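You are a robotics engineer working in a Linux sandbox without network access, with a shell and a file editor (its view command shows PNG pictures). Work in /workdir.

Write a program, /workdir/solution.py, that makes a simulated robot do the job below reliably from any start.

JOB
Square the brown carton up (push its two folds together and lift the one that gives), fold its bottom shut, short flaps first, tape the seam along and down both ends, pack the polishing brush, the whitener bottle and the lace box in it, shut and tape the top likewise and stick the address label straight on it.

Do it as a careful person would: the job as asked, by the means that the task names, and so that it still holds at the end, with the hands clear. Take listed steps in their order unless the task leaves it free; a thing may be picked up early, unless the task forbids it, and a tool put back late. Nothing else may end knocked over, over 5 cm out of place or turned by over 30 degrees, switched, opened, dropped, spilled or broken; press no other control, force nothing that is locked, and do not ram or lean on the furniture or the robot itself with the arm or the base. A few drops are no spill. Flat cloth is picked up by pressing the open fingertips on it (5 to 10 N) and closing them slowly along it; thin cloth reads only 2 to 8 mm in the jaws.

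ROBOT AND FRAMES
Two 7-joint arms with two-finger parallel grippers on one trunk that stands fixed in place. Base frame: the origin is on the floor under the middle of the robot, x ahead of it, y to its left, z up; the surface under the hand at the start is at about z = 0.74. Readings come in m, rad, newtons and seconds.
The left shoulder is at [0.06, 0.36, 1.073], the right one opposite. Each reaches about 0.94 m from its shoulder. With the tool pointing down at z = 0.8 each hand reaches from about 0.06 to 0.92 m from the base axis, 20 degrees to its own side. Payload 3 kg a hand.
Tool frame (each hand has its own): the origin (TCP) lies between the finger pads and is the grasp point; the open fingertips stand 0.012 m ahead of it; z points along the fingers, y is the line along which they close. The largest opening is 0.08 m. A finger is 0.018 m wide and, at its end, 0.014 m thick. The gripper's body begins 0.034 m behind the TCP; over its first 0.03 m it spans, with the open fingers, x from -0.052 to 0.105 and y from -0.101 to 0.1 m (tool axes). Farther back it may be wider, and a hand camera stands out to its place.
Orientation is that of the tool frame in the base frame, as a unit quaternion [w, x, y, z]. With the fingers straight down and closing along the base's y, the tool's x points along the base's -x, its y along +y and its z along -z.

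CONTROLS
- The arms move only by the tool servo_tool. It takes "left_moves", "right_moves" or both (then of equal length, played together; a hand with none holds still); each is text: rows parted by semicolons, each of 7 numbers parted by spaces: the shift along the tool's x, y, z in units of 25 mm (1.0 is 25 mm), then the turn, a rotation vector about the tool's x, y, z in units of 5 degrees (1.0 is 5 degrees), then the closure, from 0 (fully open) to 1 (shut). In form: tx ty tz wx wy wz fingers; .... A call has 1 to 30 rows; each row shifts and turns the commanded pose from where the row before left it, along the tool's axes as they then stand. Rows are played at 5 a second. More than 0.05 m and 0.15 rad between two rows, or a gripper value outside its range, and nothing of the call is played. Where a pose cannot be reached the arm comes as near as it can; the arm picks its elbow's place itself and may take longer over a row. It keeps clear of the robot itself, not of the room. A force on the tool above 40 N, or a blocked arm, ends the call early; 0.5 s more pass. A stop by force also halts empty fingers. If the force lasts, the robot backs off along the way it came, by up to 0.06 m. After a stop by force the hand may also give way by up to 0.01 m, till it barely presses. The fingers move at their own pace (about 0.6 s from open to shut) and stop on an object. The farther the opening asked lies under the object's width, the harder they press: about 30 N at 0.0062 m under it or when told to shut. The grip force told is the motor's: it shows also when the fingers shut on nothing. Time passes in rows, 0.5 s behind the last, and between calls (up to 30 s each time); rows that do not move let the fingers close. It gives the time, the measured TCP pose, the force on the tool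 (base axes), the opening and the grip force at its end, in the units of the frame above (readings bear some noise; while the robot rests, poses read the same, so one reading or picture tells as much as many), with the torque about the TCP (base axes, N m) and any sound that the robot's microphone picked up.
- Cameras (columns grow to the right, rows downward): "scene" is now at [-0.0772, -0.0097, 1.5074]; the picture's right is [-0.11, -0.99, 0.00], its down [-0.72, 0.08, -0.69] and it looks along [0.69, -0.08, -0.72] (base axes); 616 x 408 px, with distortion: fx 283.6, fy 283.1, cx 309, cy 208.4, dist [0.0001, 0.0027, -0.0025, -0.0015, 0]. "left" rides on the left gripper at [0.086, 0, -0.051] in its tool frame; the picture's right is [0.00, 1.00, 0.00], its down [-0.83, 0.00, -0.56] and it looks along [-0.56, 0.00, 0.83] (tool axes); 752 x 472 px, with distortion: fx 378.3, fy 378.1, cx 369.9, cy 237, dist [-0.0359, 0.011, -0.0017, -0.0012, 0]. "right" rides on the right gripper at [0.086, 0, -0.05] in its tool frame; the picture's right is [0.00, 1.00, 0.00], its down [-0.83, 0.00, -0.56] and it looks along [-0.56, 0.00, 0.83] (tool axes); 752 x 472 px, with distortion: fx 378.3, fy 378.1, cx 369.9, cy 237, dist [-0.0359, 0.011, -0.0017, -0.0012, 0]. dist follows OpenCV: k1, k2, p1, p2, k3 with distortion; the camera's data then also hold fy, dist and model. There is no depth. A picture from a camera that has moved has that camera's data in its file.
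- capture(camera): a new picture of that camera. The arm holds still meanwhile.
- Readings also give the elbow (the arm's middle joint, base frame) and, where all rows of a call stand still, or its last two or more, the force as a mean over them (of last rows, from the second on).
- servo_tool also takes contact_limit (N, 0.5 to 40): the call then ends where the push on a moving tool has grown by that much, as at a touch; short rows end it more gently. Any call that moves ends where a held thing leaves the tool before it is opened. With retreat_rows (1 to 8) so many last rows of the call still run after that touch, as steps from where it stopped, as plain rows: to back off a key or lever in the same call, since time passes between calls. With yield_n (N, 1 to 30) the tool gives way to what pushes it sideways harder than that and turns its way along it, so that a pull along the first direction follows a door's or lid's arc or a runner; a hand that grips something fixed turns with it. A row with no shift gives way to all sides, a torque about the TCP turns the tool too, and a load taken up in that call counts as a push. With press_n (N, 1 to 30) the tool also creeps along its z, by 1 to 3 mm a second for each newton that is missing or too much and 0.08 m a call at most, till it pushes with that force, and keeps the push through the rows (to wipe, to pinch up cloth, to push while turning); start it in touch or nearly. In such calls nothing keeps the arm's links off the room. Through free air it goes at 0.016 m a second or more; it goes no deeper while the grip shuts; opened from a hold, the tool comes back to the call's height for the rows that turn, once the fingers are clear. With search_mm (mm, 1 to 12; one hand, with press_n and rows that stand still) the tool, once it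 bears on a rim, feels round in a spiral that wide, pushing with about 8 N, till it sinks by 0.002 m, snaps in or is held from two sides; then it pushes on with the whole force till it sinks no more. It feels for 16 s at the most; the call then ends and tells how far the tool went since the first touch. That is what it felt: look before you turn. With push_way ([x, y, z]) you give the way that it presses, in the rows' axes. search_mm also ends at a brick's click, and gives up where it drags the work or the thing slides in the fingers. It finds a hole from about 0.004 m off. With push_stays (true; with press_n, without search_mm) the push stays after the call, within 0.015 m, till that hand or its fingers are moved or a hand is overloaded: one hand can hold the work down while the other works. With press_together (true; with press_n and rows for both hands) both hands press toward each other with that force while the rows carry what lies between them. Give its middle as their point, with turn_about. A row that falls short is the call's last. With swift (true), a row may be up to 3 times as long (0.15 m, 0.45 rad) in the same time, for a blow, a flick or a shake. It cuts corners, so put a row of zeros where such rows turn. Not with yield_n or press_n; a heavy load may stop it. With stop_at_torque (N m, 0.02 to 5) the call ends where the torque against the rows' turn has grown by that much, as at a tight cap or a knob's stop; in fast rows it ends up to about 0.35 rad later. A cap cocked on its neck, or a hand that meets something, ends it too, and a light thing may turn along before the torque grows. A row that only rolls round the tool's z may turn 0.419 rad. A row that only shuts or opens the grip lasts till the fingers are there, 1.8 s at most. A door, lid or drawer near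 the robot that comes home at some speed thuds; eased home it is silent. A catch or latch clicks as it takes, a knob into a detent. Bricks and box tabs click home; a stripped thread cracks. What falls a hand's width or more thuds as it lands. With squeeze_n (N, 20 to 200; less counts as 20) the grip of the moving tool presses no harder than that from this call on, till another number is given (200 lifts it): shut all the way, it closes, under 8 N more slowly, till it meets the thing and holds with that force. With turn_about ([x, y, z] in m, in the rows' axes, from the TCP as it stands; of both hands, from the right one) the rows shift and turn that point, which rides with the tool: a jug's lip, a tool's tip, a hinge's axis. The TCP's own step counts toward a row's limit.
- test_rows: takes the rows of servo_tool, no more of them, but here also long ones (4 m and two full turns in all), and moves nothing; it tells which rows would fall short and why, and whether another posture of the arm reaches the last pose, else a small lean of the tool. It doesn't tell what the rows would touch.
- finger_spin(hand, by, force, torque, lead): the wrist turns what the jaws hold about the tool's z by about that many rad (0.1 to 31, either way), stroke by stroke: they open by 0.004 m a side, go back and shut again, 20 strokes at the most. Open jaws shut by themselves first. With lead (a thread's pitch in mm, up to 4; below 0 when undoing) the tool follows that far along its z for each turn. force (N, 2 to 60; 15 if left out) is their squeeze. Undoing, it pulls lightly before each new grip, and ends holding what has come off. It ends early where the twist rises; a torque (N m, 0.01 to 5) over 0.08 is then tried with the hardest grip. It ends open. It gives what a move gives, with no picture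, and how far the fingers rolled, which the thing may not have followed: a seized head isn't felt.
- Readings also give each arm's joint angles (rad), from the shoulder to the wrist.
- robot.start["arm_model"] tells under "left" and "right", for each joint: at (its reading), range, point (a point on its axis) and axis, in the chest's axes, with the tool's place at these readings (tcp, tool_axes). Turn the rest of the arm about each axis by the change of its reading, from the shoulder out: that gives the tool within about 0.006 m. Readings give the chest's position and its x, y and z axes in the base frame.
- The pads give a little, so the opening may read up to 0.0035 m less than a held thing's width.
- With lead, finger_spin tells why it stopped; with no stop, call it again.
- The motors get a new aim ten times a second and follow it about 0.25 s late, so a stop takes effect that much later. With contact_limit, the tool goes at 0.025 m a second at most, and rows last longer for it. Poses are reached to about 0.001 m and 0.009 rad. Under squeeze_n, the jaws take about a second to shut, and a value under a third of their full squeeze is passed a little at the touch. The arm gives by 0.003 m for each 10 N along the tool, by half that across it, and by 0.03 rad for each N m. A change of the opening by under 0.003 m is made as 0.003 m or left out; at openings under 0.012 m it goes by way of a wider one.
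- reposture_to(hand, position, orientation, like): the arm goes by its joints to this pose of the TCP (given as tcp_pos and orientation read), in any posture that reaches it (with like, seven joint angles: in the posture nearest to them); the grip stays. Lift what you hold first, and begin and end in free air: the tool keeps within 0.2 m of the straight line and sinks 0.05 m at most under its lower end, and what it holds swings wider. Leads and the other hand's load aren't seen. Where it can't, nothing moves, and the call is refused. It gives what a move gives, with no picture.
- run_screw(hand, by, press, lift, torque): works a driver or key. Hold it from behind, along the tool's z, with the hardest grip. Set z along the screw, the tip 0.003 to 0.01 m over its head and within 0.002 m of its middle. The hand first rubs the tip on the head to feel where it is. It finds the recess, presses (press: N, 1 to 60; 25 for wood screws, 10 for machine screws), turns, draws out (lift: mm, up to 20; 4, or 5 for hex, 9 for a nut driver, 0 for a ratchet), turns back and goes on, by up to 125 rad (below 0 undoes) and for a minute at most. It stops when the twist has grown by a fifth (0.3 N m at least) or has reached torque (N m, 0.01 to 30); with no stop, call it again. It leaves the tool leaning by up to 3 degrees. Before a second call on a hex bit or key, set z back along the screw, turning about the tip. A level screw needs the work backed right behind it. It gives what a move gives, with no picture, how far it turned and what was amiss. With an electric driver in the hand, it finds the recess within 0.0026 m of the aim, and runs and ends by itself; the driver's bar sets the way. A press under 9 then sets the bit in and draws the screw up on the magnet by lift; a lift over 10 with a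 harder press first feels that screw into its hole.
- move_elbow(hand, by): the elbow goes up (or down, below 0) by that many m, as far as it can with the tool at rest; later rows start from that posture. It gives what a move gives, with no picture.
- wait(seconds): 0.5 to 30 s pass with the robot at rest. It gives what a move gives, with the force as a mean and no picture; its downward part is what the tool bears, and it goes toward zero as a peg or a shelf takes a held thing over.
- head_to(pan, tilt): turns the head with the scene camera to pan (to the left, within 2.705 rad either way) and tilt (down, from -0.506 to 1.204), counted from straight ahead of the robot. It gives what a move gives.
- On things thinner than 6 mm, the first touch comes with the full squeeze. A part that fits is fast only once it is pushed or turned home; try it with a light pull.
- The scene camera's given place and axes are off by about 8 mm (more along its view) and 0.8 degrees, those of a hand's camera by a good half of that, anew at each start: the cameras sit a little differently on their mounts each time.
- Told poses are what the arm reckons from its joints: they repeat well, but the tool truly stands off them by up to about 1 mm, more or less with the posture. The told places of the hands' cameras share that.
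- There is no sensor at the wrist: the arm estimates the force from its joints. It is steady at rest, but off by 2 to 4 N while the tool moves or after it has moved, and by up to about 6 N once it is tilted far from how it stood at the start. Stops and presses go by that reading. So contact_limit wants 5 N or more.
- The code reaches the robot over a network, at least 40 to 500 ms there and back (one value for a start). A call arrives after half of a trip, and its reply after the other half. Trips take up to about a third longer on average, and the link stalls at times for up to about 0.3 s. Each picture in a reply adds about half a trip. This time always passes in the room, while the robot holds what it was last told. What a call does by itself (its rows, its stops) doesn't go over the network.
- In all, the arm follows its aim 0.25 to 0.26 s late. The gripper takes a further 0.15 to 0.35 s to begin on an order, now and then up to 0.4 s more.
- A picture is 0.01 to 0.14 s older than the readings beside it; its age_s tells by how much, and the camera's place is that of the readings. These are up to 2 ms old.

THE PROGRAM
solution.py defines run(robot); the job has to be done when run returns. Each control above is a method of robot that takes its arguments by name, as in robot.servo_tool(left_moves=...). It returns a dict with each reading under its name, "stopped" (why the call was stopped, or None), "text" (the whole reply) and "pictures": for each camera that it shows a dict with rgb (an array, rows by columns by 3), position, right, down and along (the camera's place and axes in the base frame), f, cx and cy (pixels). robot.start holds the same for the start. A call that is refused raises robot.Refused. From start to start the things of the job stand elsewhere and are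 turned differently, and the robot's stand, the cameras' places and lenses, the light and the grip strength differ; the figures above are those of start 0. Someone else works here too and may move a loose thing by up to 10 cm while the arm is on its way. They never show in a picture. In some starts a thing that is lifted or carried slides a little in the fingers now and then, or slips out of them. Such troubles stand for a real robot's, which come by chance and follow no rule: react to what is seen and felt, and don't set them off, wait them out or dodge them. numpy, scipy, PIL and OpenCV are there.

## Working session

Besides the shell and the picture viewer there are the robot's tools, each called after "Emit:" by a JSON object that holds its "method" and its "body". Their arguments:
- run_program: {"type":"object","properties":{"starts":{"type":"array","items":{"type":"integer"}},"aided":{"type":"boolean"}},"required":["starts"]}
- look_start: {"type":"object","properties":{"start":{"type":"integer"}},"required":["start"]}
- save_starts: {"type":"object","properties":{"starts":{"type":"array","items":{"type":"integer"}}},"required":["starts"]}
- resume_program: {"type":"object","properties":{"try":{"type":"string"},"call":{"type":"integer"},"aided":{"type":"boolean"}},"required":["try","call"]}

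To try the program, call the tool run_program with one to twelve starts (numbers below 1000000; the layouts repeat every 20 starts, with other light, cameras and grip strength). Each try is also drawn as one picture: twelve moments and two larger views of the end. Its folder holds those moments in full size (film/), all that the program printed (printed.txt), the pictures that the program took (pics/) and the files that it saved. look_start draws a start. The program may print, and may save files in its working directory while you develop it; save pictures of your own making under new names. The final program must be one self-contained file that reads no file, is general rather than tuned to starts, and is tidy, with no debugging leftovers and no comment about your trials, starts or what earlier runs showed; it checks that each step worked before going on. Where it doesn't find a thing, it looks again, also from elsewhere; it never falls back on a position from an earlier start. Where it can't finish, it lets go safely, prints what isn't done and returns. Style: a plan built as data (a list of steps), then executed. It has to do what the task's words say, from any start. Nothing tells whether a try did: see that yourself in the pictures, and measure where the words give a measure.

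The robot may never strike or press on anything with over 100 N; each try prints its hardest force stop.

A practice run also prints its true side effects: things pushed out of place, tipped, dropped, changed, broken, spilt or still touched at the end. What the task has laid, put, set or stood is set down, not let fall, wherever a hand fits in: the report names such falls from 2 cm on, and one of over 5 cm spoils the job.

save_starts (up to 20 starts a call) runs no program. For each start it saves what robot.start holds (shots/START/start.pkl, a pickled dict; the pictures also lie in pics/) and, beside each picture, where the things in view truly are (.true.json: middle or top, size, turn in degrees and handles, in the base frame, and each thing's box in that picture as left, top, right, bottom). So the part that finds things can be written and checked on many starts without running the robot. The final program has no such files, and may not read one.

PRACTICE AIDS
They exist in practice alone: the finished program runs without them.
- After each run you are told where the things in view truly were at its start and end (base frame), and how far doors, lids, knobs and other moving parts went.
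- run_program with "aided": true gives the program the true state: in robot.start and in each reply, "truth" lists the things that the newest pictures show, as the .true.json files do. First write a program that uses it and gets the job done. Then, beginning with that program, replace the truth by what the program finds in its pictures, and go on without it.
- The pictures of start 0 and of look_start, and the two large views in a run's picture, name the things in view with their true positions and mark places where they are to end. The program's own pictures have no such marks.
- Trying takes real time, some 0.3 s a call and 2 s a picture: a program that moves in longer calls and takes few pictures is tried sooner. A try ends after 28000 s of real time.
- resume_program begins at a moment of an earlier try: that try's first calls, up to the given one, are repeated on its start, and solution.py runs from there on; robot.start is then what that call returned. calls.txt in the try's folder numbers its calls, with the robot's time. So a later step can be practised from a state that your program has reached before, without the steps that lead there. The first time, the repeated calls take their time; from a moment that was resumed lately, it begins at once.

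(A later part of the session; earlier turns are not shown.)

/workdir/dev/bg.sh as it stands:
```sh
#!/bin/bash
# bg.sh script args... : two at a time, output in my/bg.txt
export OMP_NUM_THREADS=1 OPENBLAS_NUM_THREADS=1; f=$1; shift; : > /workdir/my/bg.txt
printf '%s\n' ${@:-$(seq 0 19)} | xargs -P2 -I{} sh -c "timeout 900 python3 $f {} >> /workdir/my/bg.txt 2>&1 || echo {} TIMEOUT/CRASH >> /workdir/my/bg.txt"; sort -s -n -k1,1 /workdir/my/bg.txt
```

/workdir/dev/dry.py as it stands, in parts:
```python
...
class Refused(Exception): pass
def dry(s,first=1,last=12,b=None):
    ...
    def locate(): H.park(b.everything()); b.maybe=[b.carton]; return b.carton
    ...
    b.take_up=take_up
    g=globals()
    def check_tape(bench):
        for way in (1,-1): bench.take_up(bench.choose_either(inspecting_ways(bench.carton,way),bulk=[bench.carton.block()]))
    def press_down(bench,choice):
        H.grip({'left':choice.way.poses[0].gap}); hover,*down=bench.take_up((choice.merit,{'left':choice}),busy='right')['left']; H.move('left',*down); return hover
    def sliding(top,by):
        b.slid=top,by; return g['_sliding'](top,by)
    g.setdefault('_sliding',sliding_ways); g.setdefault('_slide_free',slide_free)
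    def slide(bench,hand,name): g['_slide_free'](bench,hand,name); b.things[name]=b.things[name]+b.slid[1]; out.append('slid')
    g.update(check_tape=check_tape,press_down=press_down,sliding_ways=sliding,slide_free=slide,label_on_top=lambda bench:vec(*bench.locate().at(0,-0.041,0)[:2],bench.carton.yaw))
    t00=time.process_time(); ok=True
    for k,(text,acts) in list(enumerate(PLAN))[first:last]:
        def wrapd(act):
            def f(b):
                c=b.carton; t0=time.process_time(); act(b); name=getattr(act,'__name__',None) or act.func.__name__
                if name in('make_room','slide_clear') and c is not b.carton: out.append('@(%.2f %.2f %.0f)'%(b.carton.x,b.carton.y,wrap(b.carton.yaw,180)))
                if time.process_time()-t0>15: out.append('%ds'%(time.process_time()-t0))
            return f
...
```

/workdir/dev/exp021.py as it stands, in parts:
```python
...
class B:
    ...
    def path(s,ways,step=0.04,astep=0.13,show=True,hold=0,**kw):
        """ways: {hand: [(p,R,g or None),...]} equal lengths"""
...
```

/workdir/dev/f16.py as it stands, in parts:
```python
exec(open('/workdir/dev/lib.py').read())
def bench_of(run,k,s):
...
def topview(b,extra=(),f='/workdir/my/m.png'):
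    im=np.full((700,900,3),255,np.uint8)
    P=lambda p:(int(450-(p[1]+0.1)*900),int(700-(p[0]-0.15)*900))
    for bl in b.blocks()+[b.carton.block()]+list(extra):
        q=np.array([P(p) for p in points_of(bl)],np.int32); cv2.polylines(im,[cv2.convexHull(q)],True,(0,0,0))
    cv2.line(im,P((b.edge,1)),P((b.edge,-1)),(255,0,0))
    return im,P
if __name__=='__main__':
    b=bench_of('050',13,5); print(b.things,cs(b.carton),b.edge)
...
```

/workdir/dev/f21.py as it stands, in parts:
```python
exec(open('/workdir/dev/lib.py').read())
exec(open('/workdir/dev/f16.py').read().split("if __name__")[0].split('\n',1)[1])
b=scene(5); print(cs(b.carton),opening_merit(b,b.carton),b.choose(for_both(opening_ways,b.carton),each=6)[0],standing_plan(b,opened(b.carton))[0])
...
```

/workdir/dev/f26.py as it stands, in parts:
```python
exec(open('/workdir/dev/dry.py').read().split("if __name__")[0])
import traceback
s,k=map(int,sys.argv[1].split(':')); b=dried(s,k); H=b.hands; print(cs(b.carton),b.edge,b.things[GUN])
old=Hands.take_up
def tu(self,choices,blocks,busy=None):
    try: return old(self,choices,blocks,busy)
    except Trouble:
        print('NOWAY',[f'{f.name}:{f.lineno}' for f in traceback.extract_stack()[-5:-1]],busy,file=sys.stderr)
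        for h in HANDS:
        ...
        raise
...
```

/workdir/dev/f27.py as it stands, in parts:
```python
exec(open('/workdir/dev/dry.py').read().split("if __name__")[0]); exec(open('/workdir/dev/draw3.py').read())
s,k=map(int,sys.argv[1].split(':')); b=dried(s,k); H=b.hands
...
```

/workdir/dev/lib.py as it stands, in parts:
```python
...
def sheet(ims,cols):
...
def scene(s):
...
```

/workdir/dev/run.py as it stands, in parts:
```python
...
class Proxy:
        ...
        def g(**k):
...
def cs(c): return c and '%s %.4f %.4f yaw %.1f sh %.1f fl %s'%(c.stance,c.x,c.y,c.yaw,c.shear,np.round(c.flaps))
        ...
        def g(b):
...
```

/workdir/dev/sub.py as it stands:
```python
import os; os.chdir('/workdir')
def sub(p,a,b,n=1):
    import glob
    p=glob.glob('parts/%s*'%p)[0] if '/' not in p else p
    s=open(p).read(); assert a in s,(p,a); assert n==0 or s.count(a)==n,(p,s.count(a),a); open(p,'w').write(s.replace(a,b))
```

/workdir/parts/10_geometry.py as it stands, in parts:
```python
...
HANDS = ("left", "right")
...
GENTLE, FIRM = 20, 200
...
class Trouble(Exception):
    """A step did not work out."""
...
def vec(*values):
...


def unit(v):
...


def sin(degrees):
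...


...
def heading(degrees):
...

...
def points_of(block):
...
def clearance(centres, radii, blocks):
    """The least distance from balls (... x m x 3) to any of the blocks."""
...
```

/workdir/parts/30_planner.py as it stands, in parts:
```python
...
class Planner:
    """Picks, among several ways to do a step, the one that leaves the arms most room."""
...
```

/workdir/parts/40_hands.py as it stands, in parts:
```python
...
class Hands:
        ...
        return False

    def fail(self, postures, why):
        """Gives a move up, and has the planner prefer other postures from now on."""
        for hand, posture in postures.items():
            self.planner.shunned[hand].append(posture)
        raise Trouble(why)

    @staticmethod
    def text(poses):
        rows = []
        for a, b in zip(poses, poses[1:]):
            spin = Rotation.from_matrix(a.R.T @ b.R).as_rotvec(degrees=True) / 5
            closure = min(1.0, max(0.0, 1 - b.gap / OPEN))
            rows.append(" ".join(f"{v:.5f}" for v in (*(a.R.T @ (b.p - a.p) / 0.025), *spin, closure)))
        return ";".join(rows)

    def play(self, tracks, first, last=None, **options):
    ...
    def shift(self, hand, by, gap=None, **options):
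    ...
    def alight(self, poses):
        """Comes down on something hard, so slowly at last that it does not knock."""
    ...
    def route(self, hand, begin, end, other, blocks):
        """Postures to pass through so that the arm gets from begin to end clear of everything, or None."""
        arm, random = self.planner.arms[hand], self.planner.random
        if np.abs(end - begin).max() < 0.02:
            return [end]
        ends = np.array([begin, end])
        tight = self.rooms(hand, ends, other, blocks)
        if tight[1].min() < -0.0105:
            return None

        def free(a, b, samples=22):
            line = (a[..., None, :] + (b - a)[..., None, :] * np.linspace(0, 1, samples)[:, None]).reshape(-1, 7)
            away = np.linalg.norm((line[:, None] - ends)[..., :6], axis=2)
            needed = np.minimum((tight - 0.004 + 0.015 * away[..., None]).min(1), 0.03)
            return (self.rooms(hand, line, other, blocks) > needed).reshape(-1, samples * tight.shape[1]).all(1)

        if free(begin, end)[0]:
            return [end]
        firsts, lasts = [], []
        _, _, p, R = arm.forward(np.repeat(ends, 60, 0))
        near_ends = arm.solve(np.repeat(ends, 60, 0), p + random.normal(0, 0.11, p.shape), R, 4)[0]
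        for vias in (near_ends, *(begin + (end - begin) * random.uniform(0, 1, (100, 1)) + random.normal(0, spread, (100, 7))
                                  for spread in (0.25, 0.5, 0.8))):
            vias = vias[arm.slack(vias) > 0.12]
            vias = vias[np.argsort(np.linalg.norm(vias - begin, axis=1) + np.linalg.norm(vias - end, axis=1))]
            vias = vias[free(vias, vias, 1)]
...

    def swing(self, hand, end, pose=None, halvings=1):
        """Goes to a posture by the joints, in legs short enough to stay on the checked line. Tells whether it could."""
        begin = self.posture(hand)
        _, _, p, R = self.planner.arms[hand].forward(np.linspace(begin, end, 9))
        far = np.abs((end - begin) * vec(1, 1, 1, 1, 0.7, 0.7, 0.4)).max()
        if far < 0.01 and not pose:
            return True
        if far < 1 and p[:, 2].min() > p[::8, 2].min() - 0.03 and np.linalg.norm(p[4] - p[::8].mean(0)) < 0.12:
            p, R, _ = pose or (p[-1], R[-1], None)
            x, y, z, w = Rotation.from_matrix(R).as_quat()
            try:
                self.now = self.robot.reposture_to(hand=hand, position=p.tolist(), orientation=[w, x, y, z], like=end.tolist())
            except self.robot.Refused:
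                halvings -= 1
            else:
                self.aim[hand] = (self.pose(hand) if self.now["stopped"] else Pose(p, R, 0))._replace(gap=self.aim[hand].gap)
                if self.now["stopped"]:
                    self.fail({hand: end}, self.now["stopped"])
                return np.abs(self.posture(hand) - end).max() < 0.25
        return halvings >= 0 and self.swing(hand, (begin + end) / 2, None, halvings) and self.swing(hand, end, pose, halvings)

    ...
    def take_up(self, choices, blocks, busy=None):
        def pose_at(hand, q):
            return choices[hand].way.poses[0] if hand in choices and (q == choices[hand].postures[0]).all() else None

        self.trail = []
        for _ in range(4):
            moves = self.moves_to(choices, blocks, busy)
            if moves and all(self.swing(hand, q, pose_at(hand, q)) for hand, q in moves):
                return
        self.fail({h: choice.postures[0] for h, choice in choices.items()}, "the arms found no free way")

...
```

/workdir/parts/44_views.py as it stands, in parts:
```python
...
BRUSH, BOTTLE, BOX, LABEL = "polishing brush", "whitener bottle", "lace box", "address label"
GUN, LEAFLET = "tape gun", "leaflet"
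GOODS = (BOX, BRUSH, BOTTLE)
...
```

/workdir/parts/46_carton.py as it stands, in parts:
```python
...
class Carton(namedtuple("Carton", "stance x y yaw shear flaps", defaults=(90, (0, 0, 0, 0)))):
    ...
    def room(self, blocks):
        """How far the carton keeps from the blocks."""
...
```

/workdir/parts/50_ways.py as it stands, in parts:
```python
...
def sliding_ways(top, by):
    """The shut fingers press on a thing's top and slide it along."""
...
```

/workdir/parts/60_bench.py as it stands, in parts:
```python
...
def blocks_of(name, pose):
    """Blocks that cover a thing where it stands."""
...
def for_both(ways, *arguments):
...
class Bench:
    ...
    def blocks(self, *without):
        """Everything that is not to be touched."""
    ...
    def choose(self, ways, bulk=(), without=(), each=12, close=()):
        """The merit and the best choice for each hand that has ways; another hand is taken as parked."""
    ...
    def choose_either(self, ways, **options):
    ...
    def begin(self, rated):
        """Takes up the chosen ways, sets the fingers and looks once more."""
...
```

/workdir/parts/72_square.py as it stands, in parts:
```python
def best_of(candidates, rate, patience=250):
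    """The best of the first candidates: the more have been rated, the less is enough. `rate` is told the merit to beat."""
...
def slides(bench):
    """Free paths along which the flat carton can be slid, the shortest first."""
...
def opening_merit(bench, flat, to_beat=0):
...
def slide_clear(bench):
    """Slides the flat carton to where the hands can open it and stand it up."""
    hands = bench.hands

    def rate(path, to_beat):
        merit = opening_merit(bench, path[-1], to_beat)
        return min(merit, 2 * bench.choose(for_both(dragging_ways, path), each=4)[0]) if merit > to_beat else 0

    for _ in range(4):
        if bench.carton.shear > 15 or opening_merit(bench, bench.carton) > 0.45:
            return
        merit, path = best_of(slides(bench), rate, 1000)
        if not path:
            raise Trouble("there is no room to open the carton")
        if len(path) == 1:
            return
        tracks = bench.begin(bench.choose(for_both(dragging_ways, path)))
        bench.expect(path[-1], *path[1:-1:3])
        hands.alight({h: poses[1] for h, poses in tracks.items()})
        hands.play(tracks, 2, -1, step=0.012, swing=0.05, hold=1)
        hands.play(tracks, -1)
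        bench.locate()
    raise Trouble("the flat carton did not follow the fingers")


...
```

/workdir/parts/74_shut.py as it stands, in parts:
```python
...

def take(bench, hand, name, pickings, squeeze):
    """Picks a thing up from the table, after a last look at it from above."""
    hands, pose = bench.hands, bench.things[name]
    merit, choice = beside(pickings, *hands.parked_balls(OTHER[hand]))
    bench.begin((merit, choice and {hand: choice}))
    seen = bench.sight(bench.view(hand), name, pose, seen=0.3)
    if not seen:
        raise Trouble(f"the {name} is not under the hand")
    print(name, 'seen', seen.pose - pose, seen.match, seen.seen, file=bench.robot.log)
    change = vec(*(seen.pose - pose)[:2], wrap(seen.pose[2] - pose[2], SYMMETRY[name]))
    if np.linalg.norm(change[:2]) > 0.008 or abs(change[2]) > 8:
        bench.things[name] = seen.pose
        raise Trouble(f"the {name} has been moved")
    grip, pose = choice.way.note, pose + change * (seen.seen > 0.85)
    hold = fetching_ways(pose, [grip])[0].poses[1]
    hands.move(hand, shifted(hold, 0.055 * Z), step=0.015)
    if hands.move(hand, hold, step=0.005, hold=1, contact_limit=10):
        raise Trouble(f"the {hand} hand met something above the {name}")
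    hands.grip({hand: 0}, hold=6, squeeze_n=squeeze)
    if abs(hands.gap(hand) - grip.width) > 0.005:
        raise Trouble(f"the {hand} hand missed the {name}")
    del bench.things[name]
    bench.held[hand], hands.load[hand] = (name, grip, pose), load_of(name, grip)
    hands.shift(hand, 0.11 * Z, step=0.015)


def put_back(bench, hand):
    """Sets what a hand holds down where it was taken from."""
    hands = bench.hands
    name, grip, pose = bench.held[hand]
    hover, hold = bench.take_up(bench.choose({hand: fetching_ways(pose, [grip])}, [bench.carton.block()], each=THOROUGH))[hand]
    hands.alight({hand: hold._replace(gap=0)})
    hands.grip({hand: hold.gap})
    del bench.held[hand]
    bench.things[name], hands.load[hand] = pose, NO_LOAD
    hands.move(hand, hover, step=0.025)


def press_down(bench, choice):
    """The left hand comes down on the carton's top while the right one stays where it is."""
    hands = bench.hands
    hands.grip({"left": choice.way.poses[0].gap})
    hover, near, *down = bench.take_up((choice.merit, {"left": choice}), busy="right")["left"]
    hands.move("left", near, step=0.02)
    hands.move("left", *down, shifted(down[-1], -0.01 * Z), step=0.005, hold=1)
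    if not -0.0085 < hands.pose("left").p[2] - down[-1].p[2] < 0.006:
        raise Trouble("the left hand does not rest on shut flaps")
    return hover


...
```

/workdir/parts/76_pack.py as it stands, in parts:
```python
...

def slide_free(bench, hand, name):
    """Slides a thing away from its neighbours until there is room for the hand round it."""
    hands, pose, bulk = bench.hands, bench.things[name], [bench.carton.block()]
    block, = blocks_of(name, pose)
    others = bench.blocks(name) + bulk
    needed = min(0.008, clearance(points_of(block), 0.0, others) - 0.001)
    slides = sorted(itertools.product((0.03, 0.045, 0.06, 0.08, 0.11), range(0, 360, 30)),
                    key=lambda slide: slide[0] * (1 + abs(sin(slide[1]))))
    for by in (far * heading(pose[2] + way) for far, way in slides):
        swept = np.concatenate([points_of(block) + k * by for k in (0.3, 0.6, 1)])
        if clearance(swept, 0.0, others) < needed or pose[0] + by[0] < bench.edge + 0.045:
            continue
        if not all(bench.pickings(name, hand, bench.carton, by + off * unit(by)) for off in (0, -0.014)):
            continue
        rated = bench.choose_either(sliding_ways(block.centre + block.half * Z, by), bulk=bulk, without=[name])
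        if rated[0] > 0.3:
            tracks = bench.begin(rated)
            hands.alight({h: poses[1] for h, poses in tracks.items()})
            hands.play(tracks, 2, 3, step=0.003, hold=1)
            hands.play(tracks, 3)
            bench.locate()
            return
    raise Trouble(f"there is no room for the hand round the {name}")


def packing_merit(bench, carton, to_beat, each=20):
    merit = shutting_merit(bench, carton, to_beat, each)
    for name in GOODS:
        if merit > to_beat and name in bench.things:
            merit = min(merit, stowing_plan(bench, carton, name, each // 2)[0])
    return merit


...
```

View /workdir/my/m.png

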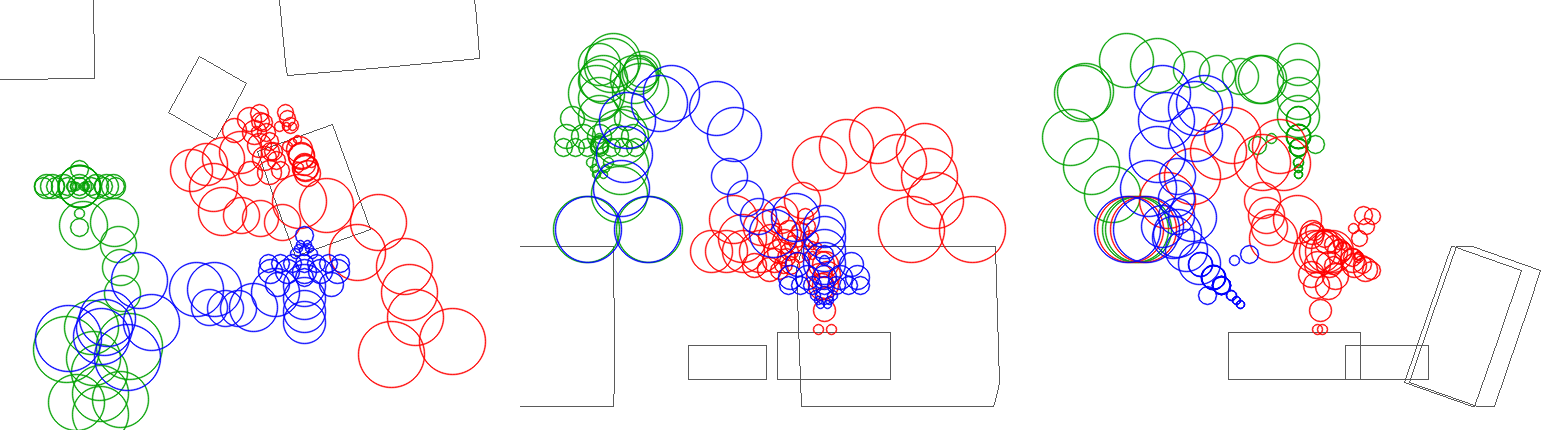

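```bash
cd /workdir; cat > /tmp/e.py <<'E'
s=open('/workdir/parts/40_hands.py').read()
a=s.index("        if free(begin, end)[0]:\n"); b=s.index("    def swing(self")
s=s[:a]+'''        path = [begin, end] if free(begin, end)[0] else self.planner.connect(hand, begin, end, free)
        stops = [0]
        while path and stops[-1] < len(path) - 1:
            beyond = free(path[stops[-1]], np.array(path[stops[-1] + 1:]))
            stops.append(stops[-1] + 1 + np.flatnonzero(beyond).max(initial=0))
        return path and [path[k] for k in stops[1:]]

'''+s[b:]
s=s.replace('''        arm, random = self.planner.arms[hand], self.planner.random
        if np.abs(end - begin)''','''        if np.abs(end - begin)''')
open('/workdir/parts/40_hands.py','w').write(s)
exec(open('/workdir/dev/sub.py').read())
sub('30','''    @staticmethod
    def pair(''','''    def connect(self, hand, begin, end, free):
        """A chain of postures from begin to end whose legs are free, from two trees that grow towards each other, or None."""
        trees = [[[begin]], [[end]]]
        for tried in range(50):
            own, other = trees[::1 - 2 * (tried % 2)]
            tips, far_tips = (np.array([branch[-1] for branch in tree]) for tree in (own, other))
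            aims = begin + (end - begin) * self.random.uniform(0, 1, (40, 1)) + self.random.normal(0, 0.3 + 0.02 * tried, (40, 7))
            roots = np.linalg.norm(aims[:, None] - tips, axis=2).argmin(1)
            steps = aims - tips[roots]
            new = tips[roots] + steps * self.random.uniform(0.2, 0.9, (40, 1)) / np.linalg.norm(steps, axis=1, keepdims=True)
            good = (self.planner_slack(new) > 0.12) & free(tips[roots], new, 8)
            own += [own[root] + [q] for root, q in zip(roots[good], new[good])]
            facing = np.linalg.norm(new[good, None] - far_tips, axis=2).argmin(1)
            for k in np.flatnonzero(free(new[good], far_tips[facing])):
                chain = own[len(tips) + k] + other[facing[k]][::-1]
                return chain[::1 - 2 * (tried % 2)]
        return None

    @staticmethod
    def pair('''.replace('self.planner_slack','self.arms[hand].slack'))
E
python3 /tmp/e.py; sed -n '/def route/,/def swing/p' parts/40_hands.py; python3 dev/f26.py 16:9 2>&1 | tail -5; python3 dev/f26.py 12:9 2>&1 | tail -5
```

```text
    def route(self, hand, begin, end, other, blocks):
        """Postures to pass through so that the arm gets from begin to end clear of everything, or None."""
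        if np.abs(end - begin).max() < 0.02:
            return [end]
        ends = np.array([begin, end])
        tight = self.rooms(hand, ends, other, blocks)
        if tight[1].min() < -0.0105:
            return None

        def free(a, b, samples=22):
            line = (a[..., None, :] + (b - a)[..., None, :] * np.linspace(0, 1, samples)[:, None]).reshape(-1, 7)
            away = np.linalg.norm((line[:, None] - ends)[..., :6], axis=2)
            needed = np.minimum((tight - 0.004 + 0.015 * away[..., None]).min(1), 0.03)
            return (self.rooms(hand, line, other, blocks) > needed).reshape(-1, samples * tight.shape[1]).all(1)

        path = [begin, end] if free(begin, end)[0] else self.planner.connect(hand, begin, end, free)
        stops = [0]
        while path and stops[-1] < len(path) - 1:
            beyond = free(path[stops[-1]], np.array(path[stops[-1] + 1:]))
            stops.append(stops[-1] + 1 + np.flatnonzero(beyond).max(initial=0))
        return path and [path[k] for k in stops[1:]]

    def swing(self, hand, end, pose=None, halvings=1):
upright 0.4100 -0.1200 yaw -160.0 sh 90.0 fl [48 90 48 90] 0.24000000000000016 [ 0.447 -0.536 24.485]
16 OK 2s |9 1.0
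upright 0.3760 -0.1600 yaw -170.0 sh 90.0 fl [48 90 48 90] 0.23600000000000015 [ 0.523 -0.553  5.975]
12 OK 2s |9 0.8
```

```bash
cd /workdir; cat > dev/f28.py <<'E'
exec(open('/workdir/dev/lib.py').read())
exec(open('/workdir/dev/f16.py').read().split("if __name__")[0].split('\n',1)[1])
ims=[]
for s in map(int,sys.argv[1:]):
    b=scene(s); im,P=topview(b)
    for y in (0.36,-0.36): cv2.circle(im,P((0.16,y)),5,(0,0,255))
    cv2.putText(im,'%d edge %.2f '%(s,b.edge)+cs(b.carton)[:32],(10,30),0,1,(0,0,0),2); ims.append(cv2.resize(im,None,fx=.6,fy=.6,interpolation=cv2.INTER_AREA))
sheet(ims,3)
E
python3 dev/f28.py 9 3 12 19 8 16
```

```text
(no output)
```

View /workdir/my/m.png

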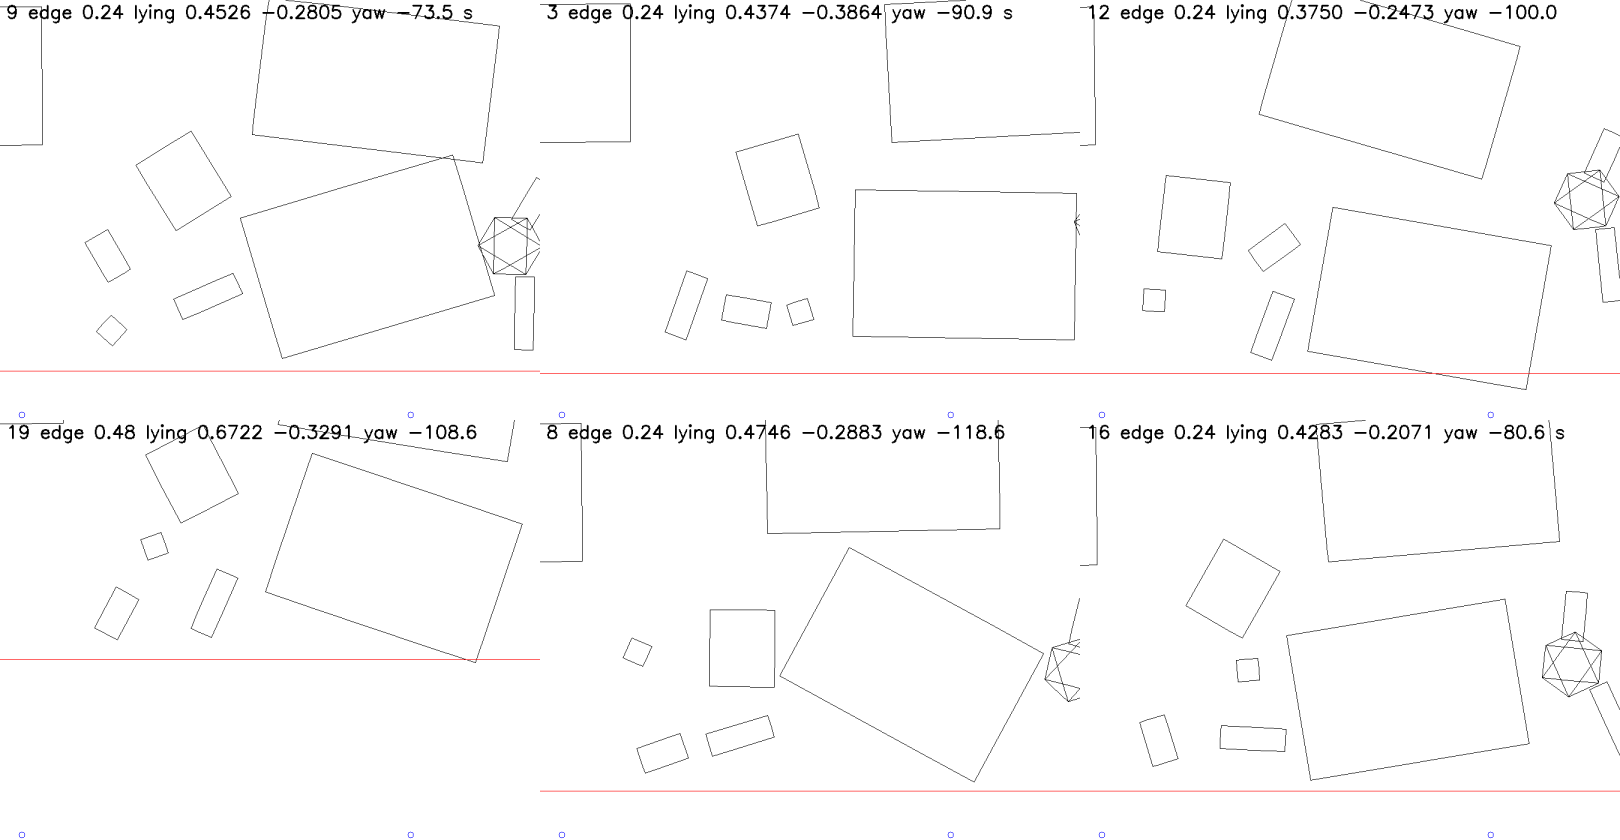

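```bash
cd /workdir; cat > dev/f29.py <<'E'
exec(open('/workdir/dev/lib.py').read())
s=int(sys.argv[1])
for what in ('goods','gun'):
    b=scene(s); t=time.process_time()
    if what=='gun': b.things[GUN]=b.things[GUN]+vec(0,-0.12,0)
    else:
        n=min(GOODS,key=lambda n:b.carton.room(blocks_of(n,b.things[n]))); b.things[n]=b.things[n]+vec(0,0.1,0)
    def rate(path,to_beat):
        m=opening_merit(b,path[-1],to_beat); return min(m,2*b.choose(for_both(dragging_ways,path),each=4)[0]) if m>to_beat else 0
    m,path=best_of(slides(b),rate,1000); print(s,what,round(m,2),path and cs(path[-1]),round(time.process_time()-t),'table right',b.table.centre[1]-b.table.half[1],b.things[GUN])
E
dev/bg.sh dev/f29.py 9 3 12 19
```

```text
3 goods 0.61 lying 0.4074 -0.3414 yaw -60.9 sh 2.1 fl [-0.  0.  0. -0.] 62 table right -1.0100000000000011 [ 0.473 -0.656 -6.69 ]
3 gun 0.77 lying 0.4824 -0.4164 yaw -75.9 sh 2.1 fl [-0.  0.  0. -0.] 142 table right -1.0100000000000011 [ 0.473 -0.776 -6.69 ]
9 goods 0.83 lying 0.4076 -0.2055 yaw -83.5 sh 2.3 fl [-0.  0. -0.  0.] 25 table right -0.910000000000001 [ 0.436 -0.556 -1.041]
9 gun 0.97 lying 0.4376 -0.2955 yaw -93.5 sh 2.3 fl [-0.  0. -0.  0.] 40 table right -0.910000000000001 [ 0.436 -0.676 -1.041]
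12 goods 0.41 lying 0.3750 -0.2323 yaw -85.0 sh 2.1 fl [-0. -0.  0. -0.] 70 table right -0.860000000000001 [ 0.523 -0.553  5.975]
12 gun 0.48 lying 0.4050 -0.2773 yaw -100.0 sh 2.1 fl [-0. -0.  0. -0.] 154 table right -0.860000000000001 [ 0.523 -0.673  5.975]
19 goods 0.44 lying 0.6122 -0.2691 yaw -108.6 sh 2.1 fl [-0.  0. -0. -0.] 64 table right -0.9600000000000011 [ 0.736 -0.679 -7.919]
19 gun 0.46 lying 0.6422 -0.2991 yaw -103.6 sh 2.1 fl [-0.  0. -0. -0.] 56 table right -0.9600000000000011 [ 0.736 -0.799 -7.919]
```

```bash
cd /workdir; cat > /tmp/e.py <<'E'
exec(open('/workdir/dev/sub.py').read())
s=open('/workdir/parts/76_pack.py').read()
a=s.index("def slide_free("); b=s.index("def packing_merit")
s=s[:a]+s[b:]
s=s.replace('''            slide_free(bench, hand, name)
''','''            move_aside(bench, name, lambda by: all(bench.pickings(name, hand, bench.carton, by - short * unit(by)) for short in (0, 0.014)))
''')
open('/workdir/parts/76_pack.py','w').write(s)
s=open('/workdir/parts/74_shut.py').read()
a=s.index("def take("); b=s.index("def press_down")
handling=s[a:b]; s=s[:a]+s[b:]
open('/workdir/parts/74_shut.py','w').write(s)
open('/workdir/parts/71_handle.py','w').write('\n'+handling+'''def move_aside(bench, name, suits):
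    """Moves one of the goods by the shortest free shift that suits. The bottle is carried, the others are slid."""
    hands, pose, bulk = bench.hands, bench.things[name], [bench.carton.block()]
    block, = blocks_of(name, pose)
    others = bench.blocks(name) + bulk
    needed = min(0.008, clearance(points_of(block), 0.0, others) - 0.001)
    shifts = sorted(itertools.product((0.03, 0.045, 0.06, 0.08, 0.11), range(0, 360, 30)),
                    key=lambda shift: shift[0] * (1 + abs(sin(shift[1]))))
    for by in (far * heading(pose[2] + way) for far, way in shifts):
        swept = np.concatenate([points_of(block) + k * by for k in (0.3, 0.6, 1)])
        if clearance(swept, 0.0, others) < needed or pose[0] + by[0] < bench.edge + 0.045 or not suits(by):
            continue
        if name == BOTTLE:
            for hand in HANDS:
                grips = [choice.way.note for choice in bench.pickings(name, hand, bench.carton, by)]
                pickings = [c for c in bench.pickings(name, hand, bench.carton) if any(c.way.note is grip for grip in grips)]
                if pickings:
                    take(bench, hand, name, pickings, GENTLE)
                    return put_back(bench, hand, by)
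            continue
        rated = bench.choose_either(sliding_ways(block.centre + block.half * Z, by), bulk=bulk, without=[name])
        if rated[0] > 0.3:
            tracks = bench.begin(rated)
            hands.alight({h: poses[1] for h, poses in tracks.items()})
            hands.play(tracks, 2, 3, step=0.003, hold=1)
            hands.play(tracks, 3)
            bench.things[name] = pose + by / 2
            bench.locate()
            return
    raise Trouble(f"there is no room to move the {name} aside")

''')
sub('71','''def put_back(bench, hand):
    """Sets what a hand holds down where it was taken from."""
    hands = bench.hands
    name, grip, pose = bench.held[hand]
''','''def put_back(bench, hand, aside=0 * X):
    """Sets what a hand holds down where it was taken from, or aside from there."""
    hands = bench.hands
    name, grip, pose = bench.held[hand]
    pose = pose + aside
''')
sub('71','''            bench.things[name] = pose + by / 2
''','')
sub('72','''    for _ in range(4):
        if bench.carton.shear > 15 or''','''    def room(name, by=0 * X):
        return bench.carton.room(blocks_of(name, bench.things[name] + by))

    for _ in range(6):
        if bench.carton.shear > 15 or''')
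sub('72','''            raise Trouble("there is no room to open the carton")
''','''            nearest = min(GOODS, key=room)
            move_aside(bench, nearest, lambda by: room(nearest, by) > room(nearest) + 0.06)
            continue
''')
sub('72','''raise Trouble("the flat carton did not follow the fingers")''','''raise Trouble("there is no room to open the carton")''')
s=open('/workdir/dev/dry.py').read()
s=s.replace("g.setdefault('_slide_free',slide_free)","g.setdefault('_slide_free',move_aside)").replace("def slide(bench,hand,name): g['_slide_free'](bench,hand,name); b.things[name]=b.things[name]+b.slid[1];","def slide(bench,name,suits): b.slid=0,0; g['_slide_free'](bench,name,suits); b.things[name]=b.things[name]+b.slid[1];").replace("slide_free=slide,","move_aside=slide,")
open('/workdir/dev/dry.py','w').write(s)
E
python3 /tmp/e.py; cat mk.py make.sh; dev/bg.sh dev/dry.py 9 3
```

```text
#!/usr/bin/env python3
# mk.py [from RUN] FIRST LAST [retry] [extra.py] : development solution.py
import sys,glob,re,py_compile,os
os.chdir('/workdir'); a=sys.argv[1:]; state='None'
if a[0]=='from':
    run=glob.glob('runs/%s*'%a[1])[0]; a=a[2:]
    state=open(glob.glob(run+'/**/state%02d.txt'%int(a[0]),recursive=True)[0]).read(); t=eval(state)['t']
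    L=[l for l in open(run+'/calls.txt') if re.search(r'(?<![\d.])%s(?!\d)'%re.escape('%.1f'%t),l[:40])]
    print(run,t,[l[:60] for l in L])
src=''.join(open(f).read() for f in sorted(glob.glob('parts/[0-8]*.py')))+open('dev/run.py').read()
src+='\nFIRST,LAST,RETRY=%s,%s,%s\nSTATE=%s\n'%(a[0],a[1],'retry' in a,state)
for x in a[2:]:
    if x.endswith('.py'): src+=open(x).read()
open('solution.py','w').write(src); py_compile.compile('solution.py',doraise=True)
#!/bin/sh
# usage: make.sh extra...   concatenates parts and extras into solution.py
cd /workdir && cat parts/[0-8]*.py "$@" > solution.py && python3 -m py_compile solution.py
3 OK 95s |1 @(0.41 -0.36 -41) 1.0 |2 @(0.44 -0.24 50) 18s 0.5 |3 1.1 |4 @(0.50 -0.28 10) 1.2 |5 @(0.41 -0.24 10) 45s 1.0 |6 1.0 |7 1.0 |8 0.9 |9 0.8 |10 1.3 |11 1.4
9 OK 51s |1 slid @(0.41 -0.22 -88) 21s 0.8 |2 @(0.47 -0.20 50) 0.7 |3 0.9 |4 @(0.47 -0.20 20) 1.2 |5 @(0.44 -0.20 50) 1.0 |6 1.0 |7 1.0 |8 1.2 |9 1.0 |10 @(0.47 -0.16 30) 1.3 |11 1.4
```

```bash
cd /workdir
./mk.py 0 12 retry
```

```text
(no output)
```

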